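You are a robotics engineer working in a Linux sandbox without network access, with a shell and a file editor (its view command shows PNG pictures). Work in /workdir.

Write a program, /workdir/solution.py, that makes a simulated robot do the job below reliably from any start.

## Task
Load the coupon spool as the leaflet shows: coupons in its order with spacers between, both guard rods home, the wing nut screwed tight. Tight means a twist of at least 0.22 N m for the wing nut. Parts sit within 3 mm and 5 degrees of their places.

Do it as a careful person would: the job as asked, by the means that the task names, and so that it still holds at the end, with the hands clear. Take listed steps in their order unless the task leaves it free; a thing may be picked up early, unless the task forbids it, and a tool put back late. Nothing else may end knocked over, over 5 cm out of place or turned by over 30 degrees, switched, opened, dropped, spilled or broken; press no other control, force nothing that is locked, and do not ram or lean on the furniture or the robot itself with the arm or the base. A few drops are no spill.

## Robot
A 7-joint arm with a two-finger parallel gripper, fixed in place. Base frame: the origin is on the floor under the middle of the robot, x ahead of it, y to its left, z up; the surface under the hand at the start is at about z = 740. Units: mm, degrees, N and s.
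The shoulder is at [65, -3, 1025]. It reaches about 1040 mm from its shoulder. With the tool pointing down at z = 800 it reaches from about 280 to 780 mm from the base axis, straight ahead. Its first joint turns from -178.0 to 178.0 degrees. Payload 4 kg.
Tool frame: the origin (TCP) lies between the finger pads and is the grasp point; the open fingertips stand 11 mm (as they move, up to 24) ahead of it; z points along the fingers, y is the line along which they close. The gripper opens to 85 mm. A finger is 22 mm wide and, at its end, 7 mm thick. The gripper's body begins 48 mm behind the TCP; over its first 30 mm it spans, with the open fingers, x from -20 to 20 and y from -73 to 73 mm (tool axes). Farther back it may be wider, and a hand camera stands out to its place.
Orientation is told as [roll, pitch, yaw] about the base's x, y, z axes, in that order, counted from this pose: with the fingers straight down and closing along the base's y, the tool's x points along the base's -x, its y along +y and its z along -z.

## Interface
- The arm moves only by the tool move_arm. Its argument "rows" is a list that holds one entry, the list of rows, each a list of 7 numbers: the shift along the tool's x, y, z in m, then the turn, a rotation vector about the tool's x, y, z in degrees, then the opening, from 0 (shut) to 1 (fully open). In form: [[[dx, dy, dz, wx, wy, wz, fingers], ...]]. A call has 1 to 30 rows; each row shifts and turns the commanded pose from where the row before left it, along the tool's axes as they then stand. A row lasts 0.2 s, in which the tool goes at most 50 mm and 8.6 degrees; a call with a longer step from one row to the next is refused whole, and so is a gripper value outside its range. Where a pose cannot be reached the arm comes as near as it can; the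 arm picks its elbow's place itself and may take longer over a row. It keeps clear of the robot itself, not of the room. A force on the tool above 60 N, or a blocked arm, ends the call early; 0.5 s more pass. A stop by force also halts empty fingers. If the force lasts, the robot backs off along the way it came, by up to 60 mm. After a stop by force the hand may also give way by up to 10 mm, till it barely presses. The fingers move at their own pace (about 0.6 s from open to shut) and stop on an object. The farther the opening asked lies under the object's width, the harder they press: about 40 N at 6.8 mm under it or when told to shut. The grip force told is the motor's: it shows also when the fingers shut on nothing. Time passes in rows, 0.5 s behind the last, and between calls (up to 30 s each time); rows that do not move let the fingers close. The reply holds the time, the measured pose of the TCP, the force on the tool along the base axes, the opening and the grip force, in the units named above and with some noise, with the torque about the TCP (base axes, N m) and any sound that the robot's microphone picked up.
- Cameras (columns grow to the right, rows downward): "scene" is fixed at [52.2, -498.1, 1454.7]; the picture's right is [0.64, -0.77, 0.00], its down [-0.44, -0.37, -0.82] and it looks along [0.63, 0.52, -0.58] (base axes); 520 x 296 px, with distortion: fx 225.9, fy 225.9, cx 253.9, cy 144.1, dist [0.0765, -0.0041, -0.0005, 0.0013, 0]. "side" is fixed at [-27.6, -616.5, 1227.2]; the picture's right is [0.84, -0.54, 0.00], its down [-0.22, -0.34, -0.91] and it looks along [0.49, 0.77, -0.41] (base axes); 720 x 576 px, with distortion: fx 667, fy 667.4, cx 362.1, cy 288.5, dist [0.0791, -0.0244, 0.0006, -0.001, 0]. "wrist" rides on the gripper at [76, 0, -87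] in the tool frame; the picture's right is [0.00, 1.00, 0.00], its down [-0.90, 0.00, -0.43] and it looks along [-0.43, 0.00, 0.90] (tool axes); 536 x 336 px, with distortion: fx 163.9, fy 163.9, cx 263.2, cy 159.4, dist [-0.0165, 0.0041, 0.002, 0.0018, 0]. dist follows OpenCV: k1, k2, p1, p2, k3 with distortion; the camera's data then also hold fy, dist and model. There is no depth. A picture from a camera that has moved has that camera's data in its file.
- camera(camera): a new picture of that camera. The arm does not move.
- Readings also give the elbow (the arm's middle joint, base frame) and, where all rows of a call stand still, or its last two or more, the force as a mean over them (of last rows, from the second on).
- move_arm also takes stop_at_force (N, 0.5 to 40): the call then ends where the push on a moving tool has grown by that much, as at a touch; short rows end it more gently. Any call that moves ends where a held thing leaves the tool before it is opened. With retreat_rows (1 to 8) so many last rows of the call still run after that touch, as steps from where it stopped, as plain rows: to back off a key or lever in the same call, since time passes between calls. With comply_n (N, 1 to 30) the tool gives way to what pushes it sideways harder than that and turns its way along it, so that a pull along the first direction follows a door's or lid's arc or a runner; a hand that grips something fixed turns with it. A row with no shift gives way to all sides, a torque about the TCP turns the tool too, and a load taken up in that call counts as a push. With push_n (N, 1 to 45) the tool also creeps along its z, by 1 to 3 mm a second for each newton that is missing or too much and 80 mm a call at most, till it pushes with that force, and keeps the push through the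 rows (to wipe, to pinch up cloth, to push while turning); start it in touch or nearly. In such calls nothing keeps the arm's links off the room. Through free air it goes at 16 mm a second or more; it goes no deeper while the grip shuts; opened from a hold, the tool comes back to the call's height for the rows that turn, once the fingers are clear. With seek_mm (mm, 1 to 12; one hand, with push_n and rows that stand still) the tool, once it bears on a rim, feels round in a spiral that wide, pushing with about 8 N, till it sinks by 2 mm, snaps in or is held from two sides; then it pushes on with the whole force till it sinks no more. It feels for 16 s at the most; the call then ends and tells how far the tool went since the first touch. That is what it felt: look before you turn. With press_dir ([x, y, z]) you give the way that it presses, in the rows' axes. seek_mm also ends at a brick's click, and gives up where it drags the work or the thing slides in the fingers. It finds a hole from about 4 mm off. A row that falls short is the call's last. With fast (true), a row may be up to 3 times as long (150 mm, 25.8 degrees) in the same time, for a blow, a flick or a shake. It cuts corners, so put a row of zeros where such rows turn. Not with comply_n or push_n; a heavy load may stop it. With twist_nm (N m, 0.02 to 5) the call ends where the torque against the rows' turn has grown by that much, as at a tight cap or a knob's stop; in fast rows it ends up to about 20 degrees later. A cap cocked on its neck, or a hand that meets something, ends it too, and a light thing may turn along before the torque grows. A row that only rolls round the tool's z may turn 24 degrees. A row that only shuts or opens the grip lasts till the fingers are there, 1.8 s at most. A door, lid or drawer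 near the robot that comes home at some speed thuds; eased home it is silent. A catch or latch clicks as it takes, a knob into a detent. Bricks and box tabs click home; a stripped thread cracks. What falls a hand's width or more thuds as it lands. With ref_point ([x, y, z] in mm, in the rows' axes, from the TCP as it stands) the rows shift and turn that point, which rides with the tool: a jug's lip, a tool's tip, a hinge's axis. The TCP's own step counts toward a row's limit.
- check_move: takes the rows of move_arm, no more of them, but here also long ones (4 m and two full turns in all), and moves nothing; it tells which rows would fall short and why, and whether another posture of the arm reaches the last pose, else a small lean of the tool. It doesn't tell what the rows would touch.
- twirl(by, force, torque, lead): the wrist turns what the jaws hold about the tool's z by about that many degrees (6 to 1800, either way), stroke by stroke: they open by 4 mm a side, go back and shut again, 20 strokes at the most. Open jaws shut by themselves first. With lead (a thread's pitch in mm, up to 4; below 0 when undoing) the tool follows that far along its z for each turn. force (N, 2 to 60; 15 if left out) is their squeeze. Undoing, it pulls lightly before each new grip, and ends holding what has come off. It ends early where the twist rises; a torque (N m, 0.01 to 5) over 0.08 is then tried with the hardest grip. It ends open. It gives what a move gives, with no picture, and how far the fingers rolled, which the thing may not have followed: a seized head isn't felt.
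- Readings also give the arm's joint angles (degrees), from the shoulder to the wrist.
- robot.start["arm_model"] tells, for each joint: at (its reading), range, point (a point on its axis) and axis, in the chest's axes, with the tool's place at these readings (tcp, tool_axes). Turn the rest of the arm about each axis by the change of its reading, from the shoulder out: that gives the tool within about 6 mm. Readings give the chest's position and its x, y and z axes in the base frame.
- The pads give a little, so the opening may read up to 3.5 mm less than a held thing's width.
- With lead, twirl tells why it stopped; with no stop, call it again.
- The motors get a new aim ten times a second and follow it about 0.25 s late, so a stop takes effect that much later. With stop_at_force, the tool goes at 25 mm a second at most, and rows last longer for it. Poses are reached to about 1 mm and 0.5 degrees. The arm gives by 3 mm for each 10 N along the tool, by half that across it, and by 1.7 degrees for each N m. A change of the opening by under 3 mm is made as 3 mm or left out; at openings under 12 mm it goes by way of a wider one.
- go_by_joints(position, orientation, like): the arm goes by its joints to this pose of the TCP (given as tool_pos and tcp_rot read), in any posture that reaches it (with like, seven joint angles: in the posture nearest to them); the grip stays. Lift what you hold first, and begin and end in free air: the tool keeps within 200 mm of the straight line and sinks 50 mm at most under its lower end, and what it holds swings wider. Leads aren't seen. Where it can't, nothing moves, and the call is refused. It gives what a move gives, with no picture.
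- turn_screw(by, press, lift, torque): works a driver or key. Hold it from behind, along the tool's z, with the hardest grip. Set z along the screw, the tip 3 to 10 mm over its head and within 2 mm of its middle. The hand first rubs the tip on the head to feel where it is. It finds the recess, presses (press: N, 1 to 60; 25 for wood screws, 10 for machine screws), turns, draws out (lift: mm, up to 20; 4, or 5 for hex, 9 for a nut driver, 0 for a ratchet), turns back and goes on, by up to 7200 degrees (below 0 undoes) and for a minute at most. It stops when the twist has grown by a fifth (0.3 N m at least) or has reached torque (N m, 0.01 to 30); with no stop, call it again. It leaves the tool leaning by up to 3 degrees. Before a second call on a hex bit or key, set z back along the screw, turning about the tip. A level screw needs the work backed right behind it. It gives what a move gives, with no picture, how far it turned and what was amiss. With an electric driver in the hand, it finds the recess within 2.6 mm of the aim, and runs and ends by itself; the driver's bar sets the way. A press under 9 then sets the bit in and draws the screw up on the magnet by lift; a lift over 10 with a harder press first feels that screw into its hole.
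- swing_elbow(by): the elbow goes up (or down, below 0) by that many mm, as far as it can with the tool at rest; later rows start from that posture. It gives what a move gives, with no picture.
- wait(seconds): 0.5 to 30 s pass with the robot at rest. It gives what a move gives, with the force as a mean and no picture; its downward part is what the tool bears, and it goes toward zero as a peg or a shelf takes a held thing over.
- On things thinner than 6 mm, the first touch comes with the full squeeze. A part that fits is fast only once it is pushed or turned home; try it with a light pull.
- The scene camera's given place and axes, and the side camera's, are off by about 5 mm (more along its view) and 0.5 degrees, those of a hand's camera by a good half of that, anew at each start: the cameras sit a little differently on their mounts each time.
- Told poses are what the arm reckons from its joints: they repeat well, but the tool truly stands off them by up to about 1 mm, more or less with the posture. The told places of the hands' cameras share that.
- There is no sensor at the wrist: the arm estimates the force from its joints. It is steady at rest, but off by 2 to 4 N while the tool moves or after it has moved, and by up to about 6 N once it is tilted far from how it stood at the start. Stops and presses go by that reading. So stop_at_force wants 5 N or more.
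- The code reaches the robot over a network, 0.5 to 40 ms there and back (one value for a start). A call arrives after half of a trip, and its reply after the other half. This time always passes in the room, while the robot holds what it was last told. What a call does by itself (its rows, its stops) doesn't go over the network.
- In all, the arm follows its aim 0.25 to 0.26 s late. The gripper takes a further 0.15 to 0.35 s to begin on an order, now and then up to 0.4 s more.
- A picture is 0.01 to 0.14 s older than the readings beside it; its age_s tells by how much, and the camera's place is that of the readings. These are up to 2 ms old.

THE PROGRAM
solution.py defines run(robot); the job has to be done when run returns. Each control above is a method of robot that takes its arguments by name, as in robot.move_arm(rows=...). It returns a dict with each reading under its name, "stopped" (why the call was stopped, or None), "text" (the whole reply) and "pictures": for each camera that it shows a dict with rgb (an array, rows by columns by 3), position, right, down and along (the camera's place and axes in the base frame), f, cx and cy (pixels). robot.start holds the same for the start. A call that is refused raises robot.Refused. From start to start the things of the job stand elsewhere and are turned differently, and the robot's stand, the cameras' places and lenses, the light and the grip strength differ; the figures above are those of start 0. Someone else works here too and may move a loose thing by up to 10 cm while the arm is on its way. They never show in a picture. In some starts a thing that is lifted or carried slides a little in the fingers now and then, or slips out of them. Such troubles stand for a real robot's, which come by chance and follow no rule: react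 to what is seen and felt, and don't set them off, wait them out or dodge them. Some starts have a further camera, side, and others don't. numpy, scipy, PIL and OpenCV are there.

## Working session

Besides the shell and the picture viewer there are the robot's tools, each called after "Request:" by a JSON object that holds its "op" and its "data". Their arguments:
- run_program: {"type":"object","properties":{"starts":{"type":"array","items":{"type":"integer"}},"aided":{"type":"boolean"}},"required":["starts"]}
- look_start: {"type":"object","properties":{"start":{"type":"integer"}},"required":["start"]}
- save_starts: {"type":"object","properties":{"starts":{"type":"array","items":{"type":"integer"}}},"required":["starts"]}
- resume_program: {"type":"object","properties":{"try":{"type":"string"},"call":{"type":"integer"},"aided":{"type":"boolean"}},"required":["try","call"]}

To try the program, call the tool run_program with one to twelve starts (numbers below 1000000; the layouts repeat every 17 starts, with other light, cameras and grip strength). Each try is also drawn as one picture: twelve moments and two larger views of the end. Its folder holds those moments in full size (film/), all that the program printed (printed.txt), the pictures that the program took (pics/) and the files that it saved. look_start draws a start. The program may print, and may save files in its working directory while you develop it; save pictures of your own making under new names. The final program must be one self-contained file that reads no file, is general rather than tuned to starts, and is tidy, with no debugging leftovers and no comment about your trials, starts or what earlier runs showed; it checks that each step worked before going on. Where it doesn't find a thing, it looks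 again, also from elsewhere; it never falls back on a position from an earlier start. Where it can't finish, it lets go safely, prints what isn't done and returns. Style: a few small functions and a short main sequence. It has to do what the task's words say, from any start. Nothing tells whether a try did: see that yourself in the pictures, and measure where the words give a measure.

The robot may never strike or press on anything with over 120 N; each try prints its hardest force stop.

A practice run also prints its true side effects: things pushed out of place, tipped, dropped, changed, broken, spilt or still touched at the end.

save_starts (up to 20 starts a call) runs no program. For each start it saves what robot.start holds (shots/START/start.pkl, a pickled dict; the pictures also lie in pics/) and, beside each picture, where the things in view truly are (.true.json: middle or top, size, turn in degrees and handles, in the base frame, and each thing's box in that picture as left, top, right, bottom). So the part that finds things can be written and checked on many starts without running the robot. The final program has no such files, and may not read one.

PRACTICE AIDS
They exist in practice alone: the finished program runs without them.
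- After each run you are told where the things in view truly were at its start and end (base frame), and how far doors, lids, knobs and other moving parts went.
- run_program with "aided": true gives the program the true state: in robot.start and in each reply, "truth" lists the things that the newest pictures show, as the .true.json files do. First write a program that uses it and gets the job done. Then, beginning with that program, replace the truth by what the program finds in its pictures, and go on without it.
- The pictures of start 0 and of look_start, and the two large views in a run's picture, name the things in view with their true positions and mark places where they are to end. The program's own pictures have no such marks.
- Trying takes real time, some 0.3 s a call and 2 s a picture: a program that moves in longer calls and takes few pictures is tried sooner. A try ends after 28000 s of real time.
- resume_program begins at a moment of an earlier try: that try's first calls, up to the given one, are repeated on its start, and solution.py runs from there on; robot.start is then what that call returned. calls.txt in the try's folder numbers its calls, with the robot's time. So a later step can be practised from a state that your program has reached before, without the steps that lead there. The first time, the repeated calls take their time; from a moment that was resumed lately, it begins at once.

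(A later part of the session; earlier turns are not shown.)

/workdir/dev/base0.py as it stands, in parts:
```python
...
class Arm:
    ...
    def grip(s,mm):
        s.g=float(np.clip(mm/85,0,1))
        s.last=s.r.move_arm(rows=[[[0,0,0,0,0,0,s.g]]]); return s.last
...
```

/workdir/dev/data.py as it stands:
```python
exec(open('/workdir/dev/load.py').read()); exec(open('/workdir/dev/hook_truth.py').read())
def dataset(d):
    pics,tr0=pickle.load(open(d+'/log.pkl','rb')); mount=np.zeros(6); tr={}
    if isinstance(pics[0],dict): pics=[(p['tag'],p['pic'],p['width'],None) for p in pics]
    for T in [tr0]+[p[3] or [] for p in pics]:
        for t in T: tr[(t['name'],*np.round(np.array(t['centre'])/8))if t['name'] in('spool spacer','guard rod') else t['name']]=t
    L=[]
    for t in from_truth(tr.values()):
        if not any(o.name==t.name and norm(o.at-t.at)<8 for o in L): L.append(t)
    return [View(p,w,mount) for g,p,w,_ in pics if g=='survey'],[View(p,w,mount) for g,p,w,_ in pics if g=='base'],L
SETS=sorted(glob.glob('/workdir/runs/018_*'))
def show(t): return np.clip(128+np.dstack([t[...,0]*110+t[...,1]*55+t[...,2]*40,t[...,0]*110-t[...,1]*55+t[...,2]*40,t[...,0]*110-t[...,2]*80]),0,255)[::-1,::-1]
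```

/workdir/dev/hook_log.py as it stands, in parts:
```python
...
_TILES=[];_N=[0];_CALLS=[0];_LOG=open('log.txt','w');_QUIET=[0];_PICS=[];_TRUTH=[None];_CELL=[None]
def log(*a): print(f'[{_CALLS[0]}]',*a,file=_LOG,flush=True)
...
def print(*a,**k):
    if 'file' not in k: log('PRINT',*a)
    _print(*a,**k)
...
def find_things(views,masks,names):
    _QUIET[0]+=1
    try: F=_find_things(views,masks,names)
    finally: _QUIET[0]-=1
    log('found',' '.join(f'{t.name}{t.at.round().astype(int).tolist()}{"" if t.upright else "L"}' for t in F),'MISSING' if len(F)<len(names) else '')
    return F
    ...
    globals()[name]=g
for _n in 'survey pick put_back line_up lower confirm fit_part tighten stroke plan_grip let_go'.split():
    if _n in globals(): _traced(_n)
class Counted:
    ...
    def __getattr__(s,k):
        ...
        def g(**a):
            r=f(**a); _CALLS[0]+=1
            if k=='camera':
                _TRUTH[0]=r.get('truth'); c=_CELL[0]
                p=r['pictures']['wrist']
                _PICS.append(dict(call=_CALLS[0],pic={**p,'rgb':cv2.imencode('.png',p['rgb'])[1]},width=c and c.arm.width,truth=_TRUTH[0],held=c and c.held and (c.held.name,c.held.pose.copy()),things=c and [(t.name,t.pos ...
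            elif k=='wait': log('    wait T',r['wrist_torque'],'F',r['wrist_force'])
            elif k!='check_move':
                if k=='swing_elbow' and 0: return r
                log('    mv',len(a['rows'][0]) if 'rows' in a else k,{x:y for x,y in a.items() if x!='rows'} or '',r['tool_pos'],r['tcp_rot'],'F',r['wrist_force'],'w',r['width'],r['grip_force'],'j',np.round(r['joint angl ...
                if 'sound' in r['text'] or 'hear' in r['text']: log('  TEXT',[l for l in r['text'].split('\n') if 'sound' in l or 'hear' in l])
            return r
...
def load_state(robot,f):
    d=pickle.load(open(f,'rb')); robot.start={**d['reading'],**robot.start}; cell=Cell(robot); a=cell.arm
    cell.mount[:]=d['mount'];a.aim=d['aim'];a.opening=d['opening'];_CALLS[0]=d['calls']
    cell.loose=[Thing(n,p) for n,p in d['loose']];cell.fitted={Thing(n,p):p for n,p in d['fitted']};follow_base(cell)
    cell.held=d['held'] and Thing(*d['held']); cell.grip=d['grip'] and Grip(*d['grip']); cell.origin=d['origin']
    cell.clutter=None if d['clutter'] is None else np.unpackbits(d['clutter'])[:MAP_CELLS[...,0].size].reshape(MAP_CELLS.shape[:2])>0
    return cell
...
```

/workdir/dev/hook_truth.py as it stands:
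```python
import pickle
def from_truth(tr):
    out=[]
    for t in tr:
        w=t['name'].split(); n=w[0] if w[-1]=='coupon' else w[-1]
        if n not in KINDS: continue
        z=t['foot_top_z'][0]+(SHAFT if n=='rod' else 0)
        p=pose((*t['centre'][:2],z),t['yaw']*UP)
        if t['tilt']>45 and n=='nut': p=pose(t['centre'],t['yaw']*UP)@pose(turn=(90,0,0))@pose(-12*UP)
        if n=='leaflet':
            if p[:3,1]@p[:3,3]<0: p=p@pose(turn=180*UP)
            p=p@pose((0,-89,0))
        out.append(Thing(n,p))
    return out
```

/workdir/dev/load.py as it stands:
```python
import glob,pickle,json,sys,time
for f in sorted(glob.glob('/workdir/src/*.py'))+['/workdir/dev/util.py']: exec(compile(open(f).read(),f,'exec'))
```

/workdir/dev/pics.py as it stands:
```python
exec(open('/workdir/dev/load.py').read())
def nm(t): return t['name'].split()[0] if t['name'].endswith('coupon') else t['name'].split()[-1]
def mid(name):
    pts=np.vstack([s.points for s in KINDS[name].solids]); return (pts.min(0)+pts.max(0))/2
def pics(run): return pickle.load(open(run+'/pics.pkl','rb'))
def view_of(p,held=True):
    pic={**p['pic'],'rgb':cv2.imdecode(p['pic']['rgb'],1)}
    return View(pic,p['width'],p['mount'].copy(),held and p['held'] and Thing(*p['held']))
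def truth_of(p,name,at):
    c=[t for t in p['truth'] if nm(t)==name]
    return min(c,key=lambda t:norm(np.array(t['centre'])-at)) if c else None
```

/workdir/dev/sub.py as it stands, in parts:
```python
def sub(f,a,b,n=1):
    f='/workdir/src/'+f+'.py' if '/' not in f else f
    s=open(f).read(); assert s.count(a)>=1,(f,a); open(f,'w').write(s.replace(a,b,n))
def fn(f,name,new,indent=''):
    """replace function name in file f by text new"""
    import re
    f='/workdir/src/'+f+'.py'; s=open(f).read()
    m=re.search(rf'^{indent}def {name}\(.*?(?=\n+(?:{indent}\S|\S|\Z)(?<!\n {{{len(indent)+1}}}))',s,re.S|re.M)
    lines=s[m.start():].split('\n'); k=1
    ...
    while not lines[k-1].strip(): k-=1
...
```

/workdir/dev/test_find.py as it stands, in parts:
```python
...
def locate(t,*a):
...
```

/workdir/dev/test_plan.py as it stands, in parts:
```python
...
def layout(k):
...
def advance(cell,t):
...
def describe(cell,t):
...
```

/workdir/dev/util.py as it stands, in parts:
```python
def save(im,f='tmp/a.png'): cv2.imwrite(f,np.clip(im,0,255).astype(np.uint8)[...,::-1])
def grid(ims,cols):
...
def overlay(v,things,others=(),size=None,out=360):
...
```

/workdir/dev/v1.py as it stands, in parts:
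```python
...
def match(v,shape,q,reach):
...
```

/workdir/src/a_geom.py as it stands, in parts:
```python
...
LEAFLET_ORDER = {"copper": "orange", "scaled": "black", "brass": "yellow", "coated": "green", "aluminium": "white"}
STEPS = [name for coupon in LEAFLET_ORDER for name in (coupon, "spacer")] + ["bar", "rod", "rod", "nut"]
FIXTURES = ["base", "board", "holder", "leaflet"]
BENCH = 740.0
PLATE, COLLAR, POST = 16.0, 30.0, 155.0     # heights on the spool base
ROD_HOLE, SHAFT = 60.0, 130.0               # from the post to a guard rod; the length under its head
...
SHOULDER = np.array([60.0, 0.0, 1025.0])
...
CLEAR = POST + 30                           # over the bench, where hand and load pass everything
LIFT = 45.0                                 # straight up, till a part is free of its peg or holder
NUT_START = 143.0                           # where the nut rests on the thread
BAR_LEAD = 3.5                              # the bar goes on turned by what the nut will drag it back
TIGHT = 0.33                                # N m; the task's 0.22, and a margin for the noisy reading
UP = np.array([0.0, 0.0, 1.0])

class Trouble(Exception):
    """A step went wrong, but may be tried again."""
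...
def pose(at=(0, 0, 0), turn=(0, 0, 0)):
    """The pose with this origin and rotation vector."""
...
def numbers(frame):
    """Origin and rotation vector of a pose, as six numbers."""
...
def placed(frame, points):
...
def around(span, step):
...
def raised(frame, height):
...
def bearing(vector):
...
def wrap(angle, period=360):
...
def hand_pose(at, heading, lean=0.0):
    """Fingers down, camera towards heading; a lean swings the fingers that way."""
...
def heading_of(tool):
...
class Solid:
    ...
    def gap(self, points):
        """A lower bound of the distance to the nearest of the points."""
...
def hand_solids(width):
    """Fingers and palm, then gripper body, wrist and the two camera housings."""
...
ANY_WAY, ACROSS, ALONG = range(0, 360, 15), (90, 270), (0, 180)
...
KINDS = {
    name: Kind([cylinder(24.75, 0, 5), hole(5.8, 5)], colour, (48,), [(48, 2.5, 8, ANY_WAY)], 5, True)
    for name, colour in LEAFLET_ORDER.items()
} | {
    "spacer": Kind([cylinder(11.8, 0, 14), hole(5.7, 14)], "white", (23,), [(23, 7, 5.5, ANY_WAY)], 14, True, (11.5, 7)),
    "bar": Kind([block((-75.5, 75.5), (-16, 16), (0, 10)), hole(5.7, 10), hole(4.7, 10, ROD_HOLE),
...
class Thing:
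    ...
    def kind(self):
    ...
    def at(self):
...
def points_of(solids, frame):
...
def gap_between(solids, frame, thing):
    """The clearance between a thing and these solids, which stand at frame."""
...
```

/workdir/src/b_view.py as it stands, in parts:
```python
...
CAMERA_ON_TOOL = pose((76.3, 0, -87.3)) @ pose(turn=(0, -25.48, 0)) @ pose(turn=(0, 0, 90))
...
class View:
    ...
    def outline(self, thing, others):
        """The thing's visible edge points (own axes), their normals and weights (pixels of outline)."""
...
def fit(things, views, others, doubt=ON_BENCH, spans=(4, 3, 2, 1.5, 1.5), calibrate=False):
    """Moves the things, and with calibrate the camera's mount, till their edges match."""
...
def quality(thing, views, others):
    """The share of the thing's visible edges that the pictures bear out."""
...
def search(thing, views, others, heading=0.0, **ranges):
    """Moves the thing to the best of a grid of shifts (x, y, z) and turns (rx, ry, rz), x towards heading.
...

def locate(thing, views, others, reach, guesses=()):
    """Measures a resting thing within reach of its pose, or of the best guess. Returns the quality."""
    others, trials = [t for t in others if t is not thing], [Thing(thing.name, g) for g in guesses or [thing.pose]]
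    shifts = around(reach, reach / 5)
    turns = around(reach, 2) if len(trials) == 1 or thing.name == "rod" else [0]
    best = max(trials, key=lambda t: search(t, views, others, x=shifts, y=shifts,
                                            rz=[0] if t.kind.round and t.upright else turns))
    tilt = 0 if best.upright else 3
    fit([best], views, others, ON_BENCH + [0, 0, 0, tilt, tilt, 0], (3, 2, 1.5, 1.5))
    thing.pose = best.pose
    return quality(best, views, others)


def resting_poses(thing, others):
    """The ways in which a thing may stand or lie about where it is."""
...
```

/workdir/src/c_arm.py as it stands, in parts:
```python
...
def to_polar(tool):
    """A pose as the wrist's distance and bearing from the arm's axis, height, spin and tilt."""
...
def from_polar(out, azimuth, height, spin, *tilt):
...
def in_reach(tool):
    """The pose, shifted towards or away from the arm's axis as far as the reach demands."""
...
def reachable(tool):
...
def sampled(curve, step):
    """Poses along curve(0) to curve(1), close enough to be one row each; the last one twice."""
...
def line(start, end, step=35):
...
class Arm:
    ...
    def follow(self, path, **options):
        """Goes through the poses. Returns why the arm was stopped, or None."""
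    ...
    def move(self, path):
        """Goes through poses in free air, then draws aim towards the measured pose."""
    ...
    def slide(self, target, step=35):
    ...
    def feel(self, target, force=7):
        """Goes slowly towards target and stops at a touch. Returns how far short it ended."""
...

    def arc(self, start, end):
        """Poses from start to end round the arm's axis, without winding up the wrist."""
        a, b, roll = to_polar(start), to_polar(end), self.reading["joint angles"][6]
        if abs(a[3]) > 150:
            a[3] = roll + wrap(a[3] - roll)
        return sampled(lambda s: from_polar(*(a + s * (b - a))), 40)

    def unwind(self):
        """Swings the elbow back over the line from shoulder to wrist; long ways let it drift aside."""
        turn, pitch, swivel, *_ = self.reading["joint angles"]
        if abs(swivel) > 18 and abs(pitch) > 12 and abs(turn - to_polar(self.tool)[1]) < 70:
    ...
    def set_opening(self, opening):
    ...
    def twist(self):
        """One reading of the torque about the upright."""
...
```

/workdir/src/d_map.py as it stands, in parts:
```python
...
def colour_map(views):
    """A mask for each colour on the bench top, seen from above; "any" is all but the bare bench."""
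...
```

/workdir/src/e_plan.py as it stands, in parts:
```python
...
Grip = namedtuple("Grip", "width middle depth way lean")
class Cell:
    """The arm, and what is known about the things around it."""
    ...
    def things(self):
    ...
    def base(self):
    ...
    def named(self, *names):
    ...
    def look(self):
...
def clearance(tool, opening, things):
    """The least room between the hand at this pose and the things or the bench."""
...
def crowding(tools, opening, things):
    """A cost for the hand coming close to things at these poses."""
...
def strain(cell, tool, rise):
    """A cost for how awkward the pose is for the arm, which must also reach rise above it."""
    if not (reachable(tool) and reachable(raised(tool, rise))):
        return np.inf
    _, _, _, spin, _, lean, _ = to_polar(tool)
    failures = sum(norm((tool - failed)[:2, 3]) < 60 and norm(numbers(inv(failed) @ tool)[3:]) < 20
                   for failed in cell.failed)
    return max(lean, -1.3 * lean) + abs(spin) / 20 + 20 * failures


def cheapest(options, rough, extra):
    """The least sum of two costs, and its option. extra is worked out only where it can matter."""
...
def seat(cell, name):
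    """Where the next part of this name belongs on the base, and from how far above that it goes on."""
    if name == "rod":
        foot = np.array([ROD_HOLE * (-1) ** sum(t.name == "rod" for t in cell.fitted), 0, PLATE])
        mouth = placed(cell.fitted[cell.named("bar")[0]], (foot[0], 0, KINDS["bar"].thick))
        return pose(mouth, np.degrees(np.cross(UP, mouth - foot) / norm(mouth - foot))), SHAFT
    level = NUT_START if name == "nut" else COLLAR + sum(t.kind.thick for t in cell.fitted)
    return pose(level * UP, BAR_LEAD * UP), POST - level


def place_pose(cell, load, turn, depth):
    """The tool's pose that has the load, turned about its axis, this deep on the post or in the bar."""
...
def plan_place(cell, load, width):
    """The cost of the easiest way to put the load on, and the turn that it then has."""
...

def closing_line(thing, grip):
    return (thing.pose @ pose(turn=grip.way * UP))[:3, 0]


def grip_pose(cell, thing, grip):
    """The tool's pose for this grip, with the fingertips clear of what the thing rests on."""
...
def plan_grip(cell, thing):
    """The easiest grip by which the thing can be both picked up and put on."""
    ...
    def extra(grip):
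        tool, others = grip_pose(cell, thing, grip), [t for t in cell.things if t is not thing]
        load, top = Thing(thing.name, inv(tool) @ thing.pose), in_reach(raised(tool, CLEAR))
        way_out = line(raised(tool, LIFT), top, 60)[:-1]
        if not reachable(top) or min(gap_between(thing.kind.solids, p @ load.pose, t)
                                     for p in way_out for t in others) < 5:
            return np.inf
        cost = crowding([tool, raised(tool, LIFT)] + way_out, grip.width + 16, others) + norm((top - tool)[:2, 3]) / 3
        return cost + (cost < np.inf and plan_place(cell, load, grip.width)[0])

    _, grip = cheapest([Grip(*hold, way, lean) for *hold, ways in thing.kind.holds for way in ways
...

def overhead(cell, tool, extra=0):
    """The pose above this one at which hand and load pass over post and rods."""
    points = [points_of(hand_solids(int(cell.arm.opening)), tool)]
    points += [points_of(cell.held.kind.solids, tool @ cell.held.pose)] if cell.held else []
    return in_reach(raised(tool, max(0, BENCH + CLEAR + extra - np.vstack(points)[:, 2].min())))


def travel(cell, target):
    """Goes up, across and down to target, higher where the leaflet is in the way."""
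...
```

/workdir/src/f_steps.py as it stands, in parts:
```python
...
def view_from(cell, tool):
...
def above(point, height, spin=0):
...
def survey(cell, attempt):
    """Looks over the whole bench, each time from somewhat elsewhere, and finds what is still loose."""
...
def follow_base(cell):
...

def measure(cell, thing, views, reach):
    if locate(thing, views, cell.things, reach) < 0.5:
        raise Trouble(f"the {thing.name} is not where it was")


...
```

```bash
cd /workdir; python3 - <<'E'
exec(open('/workdir/dev/sub.py').read())
sub('e_plan','''    return max(lean, -1.3 * lean) + abs(spin) / 20 + 20 * failures''','''    return max(lean, -1.3 * lean) + lean ** 2 / 70 + abs(spin) / 20 + 20 * failures''')
E
cat > dev/mk_layouts.py <<'E'
import os; os.environ['OMP_NUM_THREADS']=os.environ['OPENBLAS_NUM_THREADS']='1'
exec(open('dev/data.py').read())
from multiprocessing import Pool
def one(d):
    S,B,L=dataset(d); V=S+B
    F=find_things(S,colour_map(S),['base','board','leaflet','bar'])
    fit([t for t in F if t.name!='leaflet'],V,F,spans=(6,4,3,2,1.5,1.5,1.5),calibrate=True)
    F=find_things(S,colour_map(S),FIXTURES+STEPS)
    pickle.dump([(t.name,t.pose) for t in F],open(f'tmp/layout{int(d.split("start")[1])%17}.pkl','wb'))
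    return d,len(F),[t.name for t in F if not t.upright]
with Pool(2) as p: print(p.map(one,SETS+sorted(glob.glob('runs/006_*'))))
E
python3 dev/mk_layouts.py
cat > dev/test_plan2.py <<'E'
exec(open('dev/test_plan.py').read().split("if __name__")[0])
def rnd(a):
    name,seed=a; rng=np.random.default_rng(seed); cell=layout(seed%17)
    for n in STEPS:
        c=[t for t in cell.loose if t.name==n]; t=min(c,key=lambda t:norm(t.at-SHOULDER))
        if n==name: break
        advance(cell,t)
    others=[o for o in cell.things if o is not t]
    while True:
        s=rng.uniform(); at=t.at*s+cell.base.at*(1-s)+rng.normal(size=3)*50; t.pose=pose((*at[:2],BENCH)); t.pose=resting_poses(t,others)[-1-rng.integers(24)]
        if min(gap_between(t.kind.solids,t.pose,o) for o in others)>3: break
    t0=time.time(); return f'{describe(cell,t)} {time.time()-t0:.0f}s'
with Pool(2) as p:
    for n in sys.argv[1:]: print(' | '.join(p.map(rnd,[(n,s) for s in range(17)])))
E
time python3 dev/test_plan2.py spacer rod nut
```

```text
[('/workdir/runs/018_start24', 18, []), ('/workdir/runs/018_start25', 18, ['nut']), ('/workdir/runs/018_start26', 18, ['nut']), ('/workdir/runs/018_start27', 18, []), ('/workdir/runs/018_start28', 18, []), ('/workdir/runs/018_start29', 18, []), ('/workdir/runs/018_start30', 18, []), ('/workdir/runs/018_start31', 18, ['nut']), ('/workdir/runs/018_start32', 18, ['nut']), ('/workdir/runs/018_start33', 18, []), ('/workdir/runs/018_start34', 18, []), ('runs/006_start18', 18, []), ('runs/006_start19', 18, []), ('runs/006_start20', 18, []), ('runs/006_start21', 18, []), ('runs/006_start22', 18, []), ('runs/006_start23', 18, [])]
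spa L-8/82 s39/126 room3 2s | spa L-32/58 s137/-75 3s | spa L24/-66 s122/-60 4s | spa L8/-82 s13/-62 1s | spa L-32/58 s50/-38 5s | spa L-40/50 s-103/-35 4s | spa L-32/58 s-20/-99 room4 2s | spa L8/-82 s12/68 1s | spa L-32/58 s-8/-73 1s | spa L-32/58 s10/-50 1s | spa L-40/50 s-28/-51 2s | spa FAIL@[448. 391. 752.] 3s | spa L8/-82 s115/-74 3s | spa FAIL@[ 145. -100.  752.] 0s | spa L-40/50 s69/49 3s | spa L-32/58 s61/-59 4s | spa L-8/82 s-39/-74 room7 pull1 3s
rod FAIL@[493.  -4. 748.] 1s | rod L-40/48 s29/-91 4s | rod L-8/-96 s104/-76 room3 6s | rod L0/-88 s13/-67 1s | rod L-8/80 s3/-87 pull16 1s | rod FAIL@[523. 320. 748.] 4s | rod L40/-48 s-85/-64 room2 5s | rod FAIL@[537. 447. 748.] 1s | rod L0/89 s-8/109 room2 1s | rod FAIL@[685. 180. 748.] 1s | rod FAIL@[598. 134. 748.] 4s | rod L-16/-105 s-63/-90 room5 5s | rod L0/-88 s-144/-79 4s | rod FAIL@[ 538. -246.  748.] 4s | rod FAIL@[598. 251. 748.] 5s | rod FAIL@[573. 508. 748.] 2s | rod FAIL@[544. 499. 748.] 3s
nut L-24/66 s2/113 W 0s | nut FAIL@[573. 380. 749.] 1s | nut FAIL@[537. 102. 749.] 2s | nut L8/-82 s13/-62 room6 W 0s | nut L16/106 s-51/-97 pull7 W 1s | nut L48/-42 s85/65 W 2s | nut FAIL@[514. 119. 749.] 1s | nut L16/-74 s16/69 W 0s | nut FAIL@[412. 303. 749.] 0s | nut FAIL@[646. 280. 749.] 0s | nut L-40/50 s-43/107 W 2s | nut L16/-74 s-142/112 W 1s | nut L-16/74 s-61/105 W 1s | nut L-24/66 s-121/98 W 1s | nut L48/-42 s-99/54 W 2s | nut L32/-58 s-119/-82 W 2s | nut L0/-90 s29/126 room6 pull30 W 1s
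real	0m59.272s
user	1m54.695s
sys	0m0.077s
```

```bash
cd /workdir; python3 - <<'E'
exec(open('/workdir/dev/sub.py').read())
sub('a_geom','''BAR_LEAD = 3.5                              # the bar goes on turned by what the nut will drag it back
TIGHT = 0.33                                # N m; the task's 0.22, and a margin for the noisy reading
''','''BAR_LEAD = 3.5                              # by how much the nut drags the top bar round as it tightens
TIGHT = 0.45                                # N m; the task's 0.22, and a margin for the rough reading
RIGHTING = 64.0                             # the hand's lean as it stands a lying part up
''')
fn('c_arm','arc','''
    def arc(self, start, end):
        """Poses from start to end round the arm's axis. The wrist is not wound up, nor spun while it leans far."""
        first, last, roll = to_polar(start), to_polar(end), self.reading["joint angles"][6]
        if abs(first[3]) > 150:
            first[3] = roll + wrap(first[3] - roll)
        upright = [p * (np.arange(7) < 4) for p in (first, last) if abs(p[5]) > 30 and abs(last[3] - first[3]) > 20]
        marks = [first, *upright, last]
        return [p for a, b in zip(marks, marks[1:]) for p in sampled(lambda s: from_polar(*(a + s * (b - a))), 40)]
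''','    ')
sub('b_view','def locate(thing, views, others, reach, guesses=()):','def locate(thing, views, others, reach, guesses=(), swing=None):')
sub('b_view','turns = around(reach, 2) if','turns = around(swing or reach, 2) if')
sub('b_view','''"""Measures a resting thing within reach of its pose, or of the best guess. Returns the quality."""''','''"""Measures a resting thing within reach (and swing) of its pose, or of the best guess. Returns the quality."""''')
sub('e_plan','return pose(level * UP, BAR_LEAD * UP), POST - level','return pose(level * UP), POST - level')
sub('e_plan','''    if not (reachable(tool) and reachable(raised(tool, rise))):
        return np.inf
    _, _, _, spin, _, lean, _ = to_polar(tool)
''','''    _, _, _, spin, _, lean, _ = to_polar(tool)
    if lean < -42 or not reachable(tool) or not reachable(raised(tool, rise)):
        return np.inf
''')
sub('e_plan','''        return cost + (cost < np.inf and plan_place(cell, load, grip.width)[0])
''','''        if needs_righting(thing):
            return cost + righting_tilt(load)
        return cost + (cost < np.inf and plan_place(cell, load, grip.width)[0])
''')
sub('e_plan','''def closing_line(''','''def needs_righting(thing):
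    return not thing.upright and thing.name in ("spacer", "nut")


def righting_tilt(load):
    """A cost for how far from upright the load will be when it is stood up; it settles by itself from there."""
    cosine = (hand_pose((0, 0, 0), 0, RIGHTING) @ load.pose)[2, 2]
    tilt = np.degrees(np.arccos(min(abs(cosine) if load.kind.round else cosine, 1)))
    return 2 * tilt if tilt < 38 else np.inf


def plan_righting(cell):
    """The tool's pose for standing the held part up on a free spot of the bench."""
    def tool_for(option):
        tool = hand_pose((*option[:2], 0), option[2], RIGHTING)
        return raised(tool, BENCH + 1 - lowest_point(cell, tool))

    def extra(option):
        tool = tool_for(option)
        room = min(gap_between(cell.held.kind.solids, tool @ cell.held.pose, t) for t in cell.things)
        return np.inf if room < 30 else crowding([raised(tool, h) for h in (2, 60)], cell.grip.width + 12, cell.things)

    here = cell.origin[:2, 3]
    spots = {tuple(here + share * (t.at[:2] - here)) for t in cell.named(*FIXTURES) for share in (0, 0.3, 0.6)}
    _, best = cheapest([(*spot, heading) for spot in spots for heading in ANY_WAY],
                       lambda option: strain(cell, tool_for(option), CLEAR), extra)
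    if not best:
        raise Trouble(f"there is no room to stand the {cell.held.name} up")
    return tool_for(best)


def closing_line(''')
fn('e_plan','overhead','''
def lowest_point(cell, tool):
    """How low the hand and its load hang at this pose."""
    points = [points_of(hand_solids(int(cell.arm.opening)), tool)]
    points += [points_of(cell.held.kind.solids, tool @ cell.held.pose)] if cell.held else []
    return np.vstack(points)[:, 2].min()


def overhead(cell, tool, extra=0):
    """The pose above this one at which hand and load pass over post and rods."""
    return in_reach(raised(tool, max(0, BENCH + CLEAR + extra - lowest_point(cell, tool))))
''')
E
sed -n 1,60p src/e_plan.py >/dev/null; grep -n "arm.opening = \|set_opening" src/*.py
```

```text
src/c_arm.py:128:    def set_opening(self, opening):
src/f_steps.py:26:    cell.arm.opening = cell.arm.opening if cell.held else 85
src/f_steps.py:97:    arm.opening = min(85, grip.width + 40)
src/f_steps.py:103:    arm.opening = grip.width + 16
src/f_steps.py:110:    arm.set_opening(grip.width - 8)
src/f_steps.py:112:        arm.set_opening(grip.width + 16)
src/f_steps.py:120:    cell.arm.set_opening(cell.grip.width + 12)
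src/f_steps.py:179:    cell.arm.opening = 85
src/f_steps.py:249:    arm.opening = 54
src/f_steps.py:256:        arm.set_opening(10)
src/f_steps.py:258:        arm.set_opening(54)
src/f_steps.py:280:                cell.arm.set_opening(30)
```

```bash
cd /workdir; cat > dev/test_confirm.py <<'E'
import os; os.environ['OMP_NUM_THREADS']=os.environ['OPENBLAS_NUM_THREADS']='1'
exec(open('dev/pics.py').read()); cv2.setNumThreads(1)
import re
from multiprocessing import Pool
class R: start=dict(tool_pos=[300,300,1080],tcp_rot=[0,0,0],width=85)
def test(cell,name,view):
    part=Thing(name,cell.base.pose@seat(cell,name)[0]); at=part.at.copy()
    guesses=[part.pose@pose(turn=t*UP) for t in range(0,180,10)] if name=='nut' else []
    q=locate(part,[view],cell.things,4 if name=='bar' else 1.5,guesses)
    return part,q,norm(part.at-at)
def one(run):
    P={p['call']:p for p in pics(run)}; L=open(run+'/log.txt').read().split('\n'); out=[]; mount=np.zeros(6)
    def V(p): v=view_of(p); v.mount=mount; return v
    S=[V(p) for p in list(P.values())[:12]]
    F=find_things(S[:9],colour_map(S[:9]),['base','board','leaflet','bar'])
    fit([t for t in F if t.name!='leaflet'],S,F,spans=(6,4,3,2,1.5,1.5,1.5),calibrate=True)
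    for i,l in enumerate(L):
        m=re.match(r'\[(\d+)\] > confirm (\w+)',l)
        if not m or not any('> let_go' in x for x in L[i-4:i]): continue
        p=P[min(c for c in P if c>int(m.group(1)))]; v=V(p); cell=Cell(R); T=[Thing(*t) for t in p['things']]
        b=[t for t in T if t.name=='base'][0]; b.pose[2,3]=740
        on=[t for t in T if t is not b and norm((t.at-b.at)[:2])<65 and t.at[2]>765]
        cell.loose=[t for t in T if t not in on]; cell.fitted={t:inv(b.pose)@t.pose for t in on}
        if len(on)>=14 or STEPS[len(on)]!=m.group(2): continue
        qb=locate(b,[v],cell.things,5); follow_base(cell)
        part,q,d=test(cell,m.group(2),v); s=f'{m.group(2)[:3]} b{qb*100:.0f} {q*100:.0f}/{d:.1f}'
        cell.fitted[part]=inv(b.pose)@part.pose
        if len(cell.fitted)<14: _,q,d=test(cell,STEPS[len(cell.fitted)],v); s+=f' (next {q*100:.0f}/{d:.1f})'
        out.append(s)
    return run+': '+' | '.join(out)
with Pool(2) as p:
    for r in p.map(one,sys.argv[1:]): print(r)
E
python3 dev/test_confirm.py runs/022_start4 runs/022_start3 runs/022_start1 runs/022_start0
```

```text
runs/022_start4: cop b90 94/0.8 (next 21/4.1) | spa b95 100/0.5 (next 43/3.2) | sca b95 75/1.3 (next 17/2.4) | spa b94 93/0.9 (next 34/2.9) | bra b95 93/0.5 (next 24/1.7) | spa b93 85/0.7 (next 48/3.3) | coa b91 87/0.6 (next 15/2.7) | spa b90 90/0.7 (next 34/3.2) | alu b92 75/0.5 (next 31/1.2) | spa b92 86/0.5 (next 31/2.6) | bar b68 91/0.3 (next 37/7.0) | rod b79 98/0.8 (next 19/2.6) | rod b76 78/0.9 (next 19/3.3) | nut b81 51/1.0
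runs/022_start3: cop b91 94/0.3 (next 48/4.4) | spa b94 100/0.5 (next 42/3.6) | sca b95 65/1.3 (next 16/3.2) | spa b94 95/0.9 (next 43/3.1) | bra b95 96/0.8 (next 29/1.0) | spa b90 99/0.7 (next 51/3.3) | coa b93 88/0.7 (next 24/2.6) | spa b91 87/0.5 (next 44/3.7) | alu b94 71/1.7 (next 42/2.9) | spa b91 90/0.9 (next 43/5.2) | bar b83 94/0.1 (next 17/3.8) | rod b71 91/1.6 (next 0/0.0) | rod b90 95/0.6 (next 20/1.8) | nut b79 74/0.5
runs/022_start1: cop b88 95/1.1 (next 23/1.6) | spa b91 100/0.8 (next 42/3.9) | sca b94 77/0.6 (next 14/3.3) | spa b89 98/1.3 (next 48/2.9) | bra b92 96/0.2 (next 27/1.2) | spa b91 92/0.4 (next 49/3.6) | coa b89 91/0.6 (next 20/1.2) | spa b88 94/0.6 (next 43/3.5) | alu b88 56/1.2 (next 26/1.0) | spa b89 81/0.7 (next 27/4.4) | bar b66 89/0.4 (next 27/3.6)
runs/022_start0: cop b67 94/1.1 (next 40/1.7) | spa b66 100/1.1 (next 43/3.2) | spa b75 94/3.2 (next 31/4.2) | bra b69 86/1.4 (next 43/0.4) | spa b72 93/3.0 (next 51/4.2) | coa b77 78/1.7 (next 32/1.0) | spa b84 94/3.0 (next 27/3.3) | alu b84 65/2.2 (next 48/1.7) | spa b83 86/3.8 (next 18/5.5) | bar b67 52/4.2 (next 31/4.5) | rod b73 77/2.9 (next 21/6.2) | rod b91 79/1.8 (next 43/2.2) | nut b82 74/1.6
```

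```bash
cd /workdir; python3 - <<'E'
s=open('dev/test_confirm.py').read()
s=s.replace("        out.append(s)","        out.append(s); IMS.append(overlay(v,[b,part],cell.things,out=400)); print(b.at,bearing(b.pose[:3,0]),truth_of(p,'base',b.at),mount)").split('with Pool')[0]
exec(s); IMS=[]; one('runs/022_start0'); save(grid(IMS[:12:3],4))
E
```

```text
[474.22 110.84 740.  ] -95.37198795991051 {'name': 'spool base', 'centre': [475.0, 111.0, 817.0], 'size': [160.0, 84.0, 155.0], 'yaw': -95.0, 'tilt': 0, 'foot_top_z': [740.0, 895.0]} [0.72 2.57 3.13 0.19 0.19 0.29]
[473.9  111.14 740.  ] -95.70334543789679 {'name': 'spool base', 'centre': [475.0, 111.0, 817.0], 'size': [160.0, 84.0, 155.0], 'yaw': -95.0, 'tilt': 0, 'foot_top_z': [740.0, 895.0]} [0.72 2.57 3.13 0.19 0.19 0.29]
[473.8  110.78 740.  ] -95.85775686138703 {'name': 'spool base', 'centre': [475.0, 111.0, 817.0], 'size': [160.0, 84.0, 155.0], 'yaw': -95.0, 'tilt': 0, 'foot_top_z': [740.0, 895.0]} [0.72 2.57 3.13 0.19 0.19 0.29]
[474.23 111.07 740.  ] -95.51001041001726 {'name': 'spool base', 'centre': [475.0, 111.0, 817.0], 'size': [160.0, 84.0, 155.0], 'yaw': -95.0, 'tilt': 0, 'foot_top_z': [740.0, 895.0]} [0.72 2.57 3.13 0.19 0.19 0.29]
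[473.92 111.13 740.  ] -95.71815773505519 {'name': 'spool base', 'centre': [475.0, 111.0, 817.0], 'size': [160.0, 84.0, 155.0], 'yaw': -95.0, 'tilt': 0, 'foot_top_z': [740.0, 895.0]} [0.72 2.57 3.13 0.19 0.19 0.29]
[473.66 110.91 740.  ] -95.29672972919293 {'name': 'spool base', 'centre': [475.0, 111.0, 817.0], 'size': [160.0, 84.0, 155.0], 'yaw': -95.0, 'tilt': 0, 'foot_top_z': [740.0, 895.0]} [0.72 2.57 3.13 0.19 0.19 0.29]
[473.78 110.77 740.  ] -95.46950509950996 {'name': 'spool base', 'centre': [475.0, 111.0, 817.0], 'size': [160.0, 84.0, 155.0], 'yaw': -95.0, 'tilt': 0, 'foot_top_z': [740.0, 895.0]} [0.72 2.57 3.13 0.19 0.19 0.29]
[473.69 110.98 740.  ] -95.41666673992044 {'name': 'spool base', 'centre': [475.0, 111.0, 817.0], 'size': [160.0, 84.0, 155.0], 'yaw': -95.0, 'tilt': 0, 'foot_top_z': [740.0, 895.0]} [0.72 2.57 3.13 0.19 0.19 0.29]
[473.61 111.15 740.  ] -95.83450894868452 {'name': 'spool base', 'centre': [475.0, 111.0, 817.0], 'size': [160.0, 84.0, 155.0], 'yaw': -95.0, 'tilt': 0, 'foot_top_z': [740.0, 895.0]} [0.72 2.57 3.13 0.19 0.19 0.29]
[473.23 110.9  740.  ] -95.44853378034827 {'name': 'spool base', 'centre': [475.0, 111.0, 817.0], 'size': [160.0, 84.0, 155.0], 'yaw': -95.0, 'tilt': 0, 'foot_top_z': [740.0, 895.0]} [0.72 2.57 3.13 0.19 0.19 0.29]
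[472.47 111.26 740.  ] -95.36867307783014 {'name': 'spool base', 'centre': [475.0, 111.0, 817.0], 'size': [160.0, 84.0, 155.0], 'yaw': -95.0, 'tilt': 0, 'foot_top_z': [740.0, 895.0]} [0.72 2.57 3.13 0.19 0.19 0.29]
[473.36 110.14 740.  ] -95.39709194050016 {'name': 'spool base', 'centre': [475.0, 111.0, 817.0], 'size': [160.0, 84.0, 155.0], 'yaw': -95.0, 'tilt': 0, 'foot_top_z': [740.0, 895.0]} [0.72 2.57 3.13 0.19 0.19 0.29]
[473.09 111.31 740.  ] -95.54721631317258 {'name': 'spool base', 'centre': [475.0, 111.0, 817.0], 'size': [160.0, 84.0, 155.0], 'yaw': -95.0, 'tilt': 0, 'foot_top_z': [740.0, 895.0]} [0.72 2.57 3.13 0.19 0.19 0.29]
```

View /workdir/tmp/a.png

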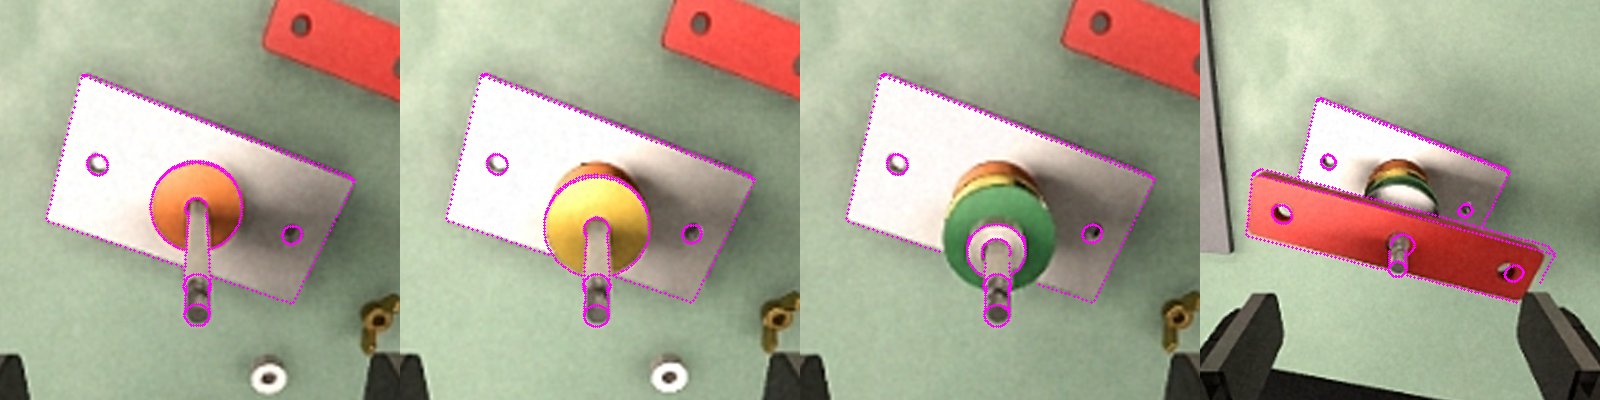

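```bash
cd /workdir; python3 - <<'E'
s=open('src/f_steps.py').read()
head=s[:s.index('def measure(cell')]
open('src/f_steps.py','w').write(head+'''def measure(cell, thing, views, reach, swing=None):
    if locate(thing, views, cell.things, reach, swing=swing) < 0.5:
        raise Trouble(f"the {thing.name} is not where it was")


def measure_part(cell, part, views, reach):
    """Measures a loose part in the last view. One that fell may rest otherwise than it seemed, or aslant."""
    others, close = [t for t in cell.things if t is not part], views[-1:]
    support = locate(part, close, others, reach)
    if support < 0.7:
        trial = Thing(part.name, part.pose)
        better = locate(trial, close, others, reach + 3, resting_poses(part, others))
        if better > support + 0.08:
            part.pose, support = trial.pose, better
    if support < 0.5:
        fit([part], views, others, np.array([8, 8, 8, 15, 15, 8]), (8, 6, 4, 3, 2, 1.5, 1.5))
        if quality(part, close, others) < 0.7:
            raise Trouble(f"the {part.name} is not where it was")


def check_surroundings(cell, view):
    """Makes sure that the tall things near the hand still stand where they stood."""
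    for tall in cell.named("base", "holder"):
        if norm((tall.at - view.tool[:3, 3])[:2]) < 280 and view.outline(tall, cell.things)[2].sum() > 60:
            if locate(Thing(tall.name, tall.pose), [view], [t for t in cell.things if t is not tall], 5) < 0.4:
                raise Trouble(f"the {tall.name} is not where it was")


def measure_spool(cell, views, reach, swing=None):
    """Measures the base, and the top bar once it is on."""
    measure(cell, cell.base, views, reach, swing)
    follow_base(cell)
    for bar in [t for t in cell.fitted if t.name == "bar"]:
        measure(cell, bar, views, 4)
        cell.fitted[bar] = inv(cell.base.pose) @ bar.pose


def measure_load(cell, view):
    """Measures where the held part is in the hand; it may have slid down or swung."""
    load, start = view.load[0], view.load[0].pose
    for ranges in ({"x": around(1, 0.5), "ry": around(2, 0.5)}, {"z": around(8, 0.5) - 4, "ry": around(20, 1)}):
        load.pose = start
        search(load, [view], [], heading_of(view.tool), y=around(1, 0.5), **ranges)
        fit([load], [view], [], np.array([0.8, 0.8, 1.5, 2, 2, 2]), (2, 1.5, 1.5, 1.5))
        if quality(load, [view], []) > 0.6:
            cell.held.pose = inv(view.tool) @ load.pose
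            return True
    return False


# ---------------------------------------------------------------- handling parts

def approach(cell, thing):
    """Brings the open hand to just over the thing, measuring it on the way down. Returns the grip."""
    def as_planned():
        return norm(numbers(inv(planned) @ thing.pose)[3:]) < 12

    for _ in range(3):
        grip, planned = plan_grip(cell, thing), thing.pose
        cell.arm.opening = min(85, grip.width + 40)
        views = [view_from(cell, overhead(cell, grip_pose(cell, thing, grip)))]
        measure_part(cell, thing, views, 7)
        check_surroundings(cell, views[0])
        if as_planned():
            cell.arm.opening = grip.width + 16
            cell.arm.slide(raised(grip_pose(cell, thing, grip), 32))
            measure_part(cell, thing, views + [cell.look()], 3)
        if as_planned():
            return grip
    raise Trouble(f"it is unclear how the {thing.name} lies")


def pick(cell, thing):
    arm, grip = cell.arm, approach(cell, thing)
    tool = grip_pose(cell, thing, grip)
    arm.slide(raised(tool, 28))
    if arm.feel(tool) > 2.5:
        raise Trouble(f"the fingers met something beside the {thing.name}")
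    arm.set_opening(grip.width - 8)
    if abs(arm.width - grip.width) > 3.6:
        arm.set_opening(grip.width + 16)
        raise Trouble(f"the {thing.name} was not gripped squarely")
    cell.loose.remove(thing)
    cell.held, cell.grip, cell.origin = Thing(thing.name, inv(arm.tool) @ thing.pose), grip, thing.pose
    arm.slide(raised(arm.aim, LIFT), 12)


def let_go(cell):
    cell.arm.set_opening(cell.grip.width + 12)
    cell.held = None
    cell.arm.slide(raised(cell.arm.aim, 30), 15)


def set_down(cell, tool):
    """Lowers the held part to this pose of the tool, or till it touches, and lets go."""
    travel(cell, raised(tool, LIFT))
    cell.arm.feel(tool)
    let_go(cell)


def put_back(cell):
    set_down(cell, cell.origin @ inv(cell.held.pose))


def stand_up(cell):
    """Tips the held part from its side onto its foot. Returns it as it then stands."""
    tool, name = plan_righting(cell), cell.held.name
    tipped = tool @ cell.held.pose
    set_down(cell, tool)
    spot = placed(tipped, KINDS[name].lying[1] * UP)
    cell.loose.append(Thing(name, pose((*spot[:2], BENCH), bearing(tool[:3, 1]) * UP)))
    return cell.loose[-1]


def fetch(cell, name):
    """Picks up the nearest part of this name, upright."""
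    parts = [t for t in cell.loose if t.name == name]
    if not parts:
        raise Trouble(f"the {name} was not found")
    part = min(parts, key=lambda t: norm(t.at - SHOULDER) + 1000 * (not t.upright))
    for _ in range(3):
        pick(cell, part)
        if not needs_righting(part):
            return
        part = stand_up(cell)
    raise Trouble(f"the {name} will not stand up")


def beside(cell, tool):
    """A pose near this one at which the camera sees the held part against the bare bench."""
    tip = cell.held.pose @ pose(-SHAFT * UP * (cell.held.name == "rod"))

    def backdrop(pose_):
        eye, point = (pose_ @ CAMERA_ON_TOOL)[:3, 3], (pose_ @ tip)[:3, 3]
        spot = point + (point - eye) * (point[2] - BENCH) / max(eye[2] - point[2], 20)
        sight = np.linspace(point, spot, 8)[3:]
        return min(s.gap(placed(inv(t.pose), sight)) for t in cell.things for s in t.kind.solids)

    shifts = [pose(turn=way * UP)[:3, 0] * far for far in (50, 75) for way in ANY_WAY[::2]]
    return max((in_reach(pose(shift) @ tool) for shift in shifts), key=lambda p: min(backdrop(p), 25))


def line_up(cell, offset):
    """Brings the held part to just above its post or hole, measuring both. Returns its turn, or None."""
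    arm, (_, turn) = cell.arm, plan_place(cell, cell.held, cell.grip.width)
    if turn is None:
        return None
    first = view_from(cell, beside(cell, overhead(cell, place_pose(cell, cell.held, turn, -22))))
    measure_spool(cell, [first], 8)
    if not measure_load(cell, first):
        return None
    cell.held.pose = pose((*offset, 0)) @ cell.held.pose
    arm.move(line(arm.aim, place_pose(cell, cell.held, turn, -22)))
    arm.slide(place_pose(cell, cell.held, turn, -8), 10)
    measure_spool(cell, [first, cell.look()], 2)
    arm.slide(place_pose(cell, cell.held, turn, -5))
    return turn


def lower(cell, turn):
    """Lowers the held part as far as the hand can follow it. Backs out if it sticks."""
    arm, start, depth = cell.arm, cell.arm.aim, 10
    near, entry = [cell.base] + list(cell.fitted)[-3:], seat(cell, cell.held.name)[1]
    while depth + 2 <= entry and min(clearance(place_pose(cell, cell.held, turn, depth + 1), opening, near)
                                     for opening in (cell.grip.width, cell.grip.width + 12)) > 2:
        depth += 1
    if arm.feel(place_pose(cell, cell.held, turn, depth), 8) < 4:
        return True
    arm.slide(start, 12)
    return False


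def confirm(cell, name):
    """Looks whether the part sits in its place, and if so counts it as fitted."""
    cell.arm.opening = 85
    for spin in (0, 90):
        view = view_from(cell, above((cell.base.pose @ seat(cell, name)[0])[:3, 3], CLEAR + 15, spin))
        measure_spool(cell, [view], 5)
        covered = list(cell.fitted)[-1:] if name in (*LEAFLET_ORDER, "bar") else []
        least = max([0.45] + [locate(Thing(t.name, t.pose), [view], cell.things[:-1], 1.5) for t in covered])
        part = Thing(name, cell.base.pose @ seat(cell, name)[0])
        guesses = [part.pose @ pose(turn=turn * UP) for turn in range(0, 180, 10)] if name == "nut" else []
        if locate(part, [view], cell.things, 4 if name == "bar" else 1.5, guesses) > least:
            cell.fitted[part] = inv(cell.base.pose) @ part.pose
            return True
    return False


def fit_part(cell, name, again):
    """One step of the leaflet: fetches the part and puts it on, feeling round a little if it sticks."""
    if not cell.held:
        if again and confirm(cell, name):
            return
        fetch(cell, name)
    for offset in ((0, 0), (1.3, 0), (-1.3, 0), (0, 1.3), (0, -1.3)):
        turn = line_up(cell, offset)
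        if turn is None:
            break
        if lower(cell, turn):
            let_go(cell)
            if not confirm(cell, name):
                raise Trouble(f"the {name} is not seen in its place")
            return
    put_back(cell)
    raise Trouble(f"the {name} would not go on")


# ---------------------------------------------------------------- the wing nut

def measure_nut(cell, nut):
    """Measures spool and nut. Returns the pose for gripping its hub, wound up for a stroke."""
    view = cell.look()
    measure_spool(cell, [view], 4, 20)
    nut.pose[:2, 3] = cell.base.at[:2]
    search(nut, [view], cell.things, z=around(1.5, 0.5), rz=around(90, 3))
    fit([nut], [view], cell.things, np.array([0.2, 0.2, 1, 0.01, 0.01, 5]), (2, 1.5, 1.5))
    if quality(nut, [view], cell.things) < 0.4:
        raise Trouble("the nut is not seen on the post")
    cell.fitted[nut] = inv(cell.base.pose) @ nut.pose
    nut.pose[:2, 3] = cell.base.at[:2]
    tools = [grip_pose(cell, nut, Grip(*nut.kind.holds[0][:3], way, 0)) for way in ACROSS]
    return min(tools, key=lambda tool: abs(to_polar(tool)[3] - 50))


def straddle(cell, tool):
    """Lowers the open fingers to this pose on the spool."""
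    cell.arm.opening = 54
    travel(cell, raised(tool, 30))
    if cell.arm.feel(tool) > 2.5:
        raise Trouble("the fingers met something on the spool")


def advance_bar(cell, bar):
    """Nudges the top bar ahead by what the nut will drag it back."""
    ahead = cell.base.pose @ pose(cell.fitted[bar][2, 3] * UP, BAR_LEAD * UP)
    tools = [grip_pose(cell, Thing("bar", ahead @ pose((x, 0, 0))), Grip(*bar.kind.holds[0][:3], way, 0))
             for x in (-55, 55) for way in ACROSS]
    straddle(cell, min(tools, key=lambda tool: strain(cell, tool, LIFT)))
    cell.arm.set_opening(bar.kind.size[1] + 1.5)
    cell.arm.set_opening(54)


def stroke(cell, step):
    """Turns the gripped nut in steps as far as the wrist goes. True once it is tight."""
    arm, facing = cell.arm, bearing(cell.base.pose[:3, 0])
    while to_polar(arm.aim)[3] > -95:
        arm.follow(line(arm.aim, arm.aim @ pose(turn=min(step, to_polar(arm.aim)[3] + 100) * UP)))
        twists = [arm.reading["wrist_torque"][2]] + [arm.twist() for _ in range(3)]
        if np.mean(twists) > 0.2:
            measure_spool(cell, [cell.look()], 4, 20)
            if abs(wrap(bearing(cell.base.pose[:3, 0]) - facing)) > 15:
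                return True
    return False


def tighten(cell, name, again):
    """Screws the nut down by its hub, half a turn at a time, and with feeling once it nears the bar."""
    arm, nut, bar, near = cell.arm, cell.named(name)[0], cell.named("bar")[0], False
    travel(cell, above(cell.base.at, CLEAR + 15))
    straddle(cell, measure_nut(cell, nut))
    for _ in range(24):
        tool = measure_nut(cell, nut)
        near = near or nut.at[2] - bar.at[2] - bar.kind.thick < 2
        if near and bearing(cell.fitted[bar][:3, 0]) < BAR_LEAD - 2.2:
            advance_bar(cell, bar)
            straddle(cell, tool)
        arm.move(arm.arc(arm.aim, tool))
        arm.set_opening(10)
        tight = stroke(cell, 12 if near else 360)
        arm.set_opening(54)
        if tight:
            return
    raise Trouble("the nut does not come tight")


# ---------------------------------------------------------------- the job

def persist(cell, step, name):
    """Does a step; after any trouble it looks over the bench and tries again."""
    for attempt in range(6):
        try:
            if attempt or cell.clutter is None:
                survey(cell, attempt)
            return step(cell, name, attempt > 0)
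        except (Trouble, cell.arm.robot.Refused) as trouble:
            print(f"Trouble with the {name}: {trouble}")
            cell.failed.append(cell.arm.aim)
            if cell.held and cell.arm.width < cell.grip.width - 4:
                cell.held = None
            if not cell.held and cell.arm.width < 30:
                cell.arm.set_opening(30)
    raise Trouble(f"the {name} could not be done")


def withdraw(cell):
    """Puts back what the hand may still hold, and takes the hand clear."""
    try:
        if cell.held:
            put_back(cell)
        cell.arm.slide(overhead(cell, cell.arm.aim, 60))
    except (Trouble, cell.arm.robot.Refused) as trouble:
        print(f"The hand could not withdraw: {trouble}")


def run(robot):
    cell = Cell(robot)
    try:
        for name in STEPS:
            persist(cell, fit_part, name)
        persist(cell, tighten, "nut")
        print("The spool is loaded and its nut is tight.")
    except Trouble as trouble:
        print(f"Not done: {', '.join(STEPS[len(cell.fitted):] + ['tightening'])}; {trouble}.")
    withdraw(cell)
''')
exec(open('/workdir/dev/sub.py').read())
sub('/workdir/dev/hook_log.py',"'F',r['wrist_force'],'w'","'F',r['wrist_force'],'T',r['wrist_torque'][2],'w'")
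sub('/workdir/dev/hook_log.py',"'survey pick put_back","'survey pick stand_up advance_bar put_back")
E
grep -n "left the tool" -r runs/022_start*/log.txt | head -5; grep -n -A3 "left the tool" runs/022_start0/log.txt | head -12 | cut -c1-330
cat > dev/main_resume.py <<'E'
def run(robot):
    robot=Counted(robot)
    try:
        cell=load_state(robot,STATE)
        for name in STEPS[len(cell.fitted):]: persist(cell,fit_part,name)
        persist(cell,tighten,'nut'); withdraw(cell)
    except Exception: log(traceback.format_exc()); raise
    finally:
        for i in range(0,len(_TILES),40): cv2.imwrite(f'tiles{i//40}.jpg',np.clip(grid(_TILES[i:i+40],8),0,255).astype(np.uint8)[...,::-1])
        pickle.dump(_PICS,open('pics.pkl','wb'))
E
python3 dev/test_plan2.py spacer nut 2>&1 | tail -5
```

```text
    return self._map_async(func, iterable, mapstar, chunksize).get()
           ~~~~~~~~~~~~~~~~~~~~~~~~~~~~~~~~~~~~~~~~~~~~~~~~~~~~~~~^^
    raise self._value
TypeError: unsupported operand type(s) for *: 'NoneType' and 'float'
```

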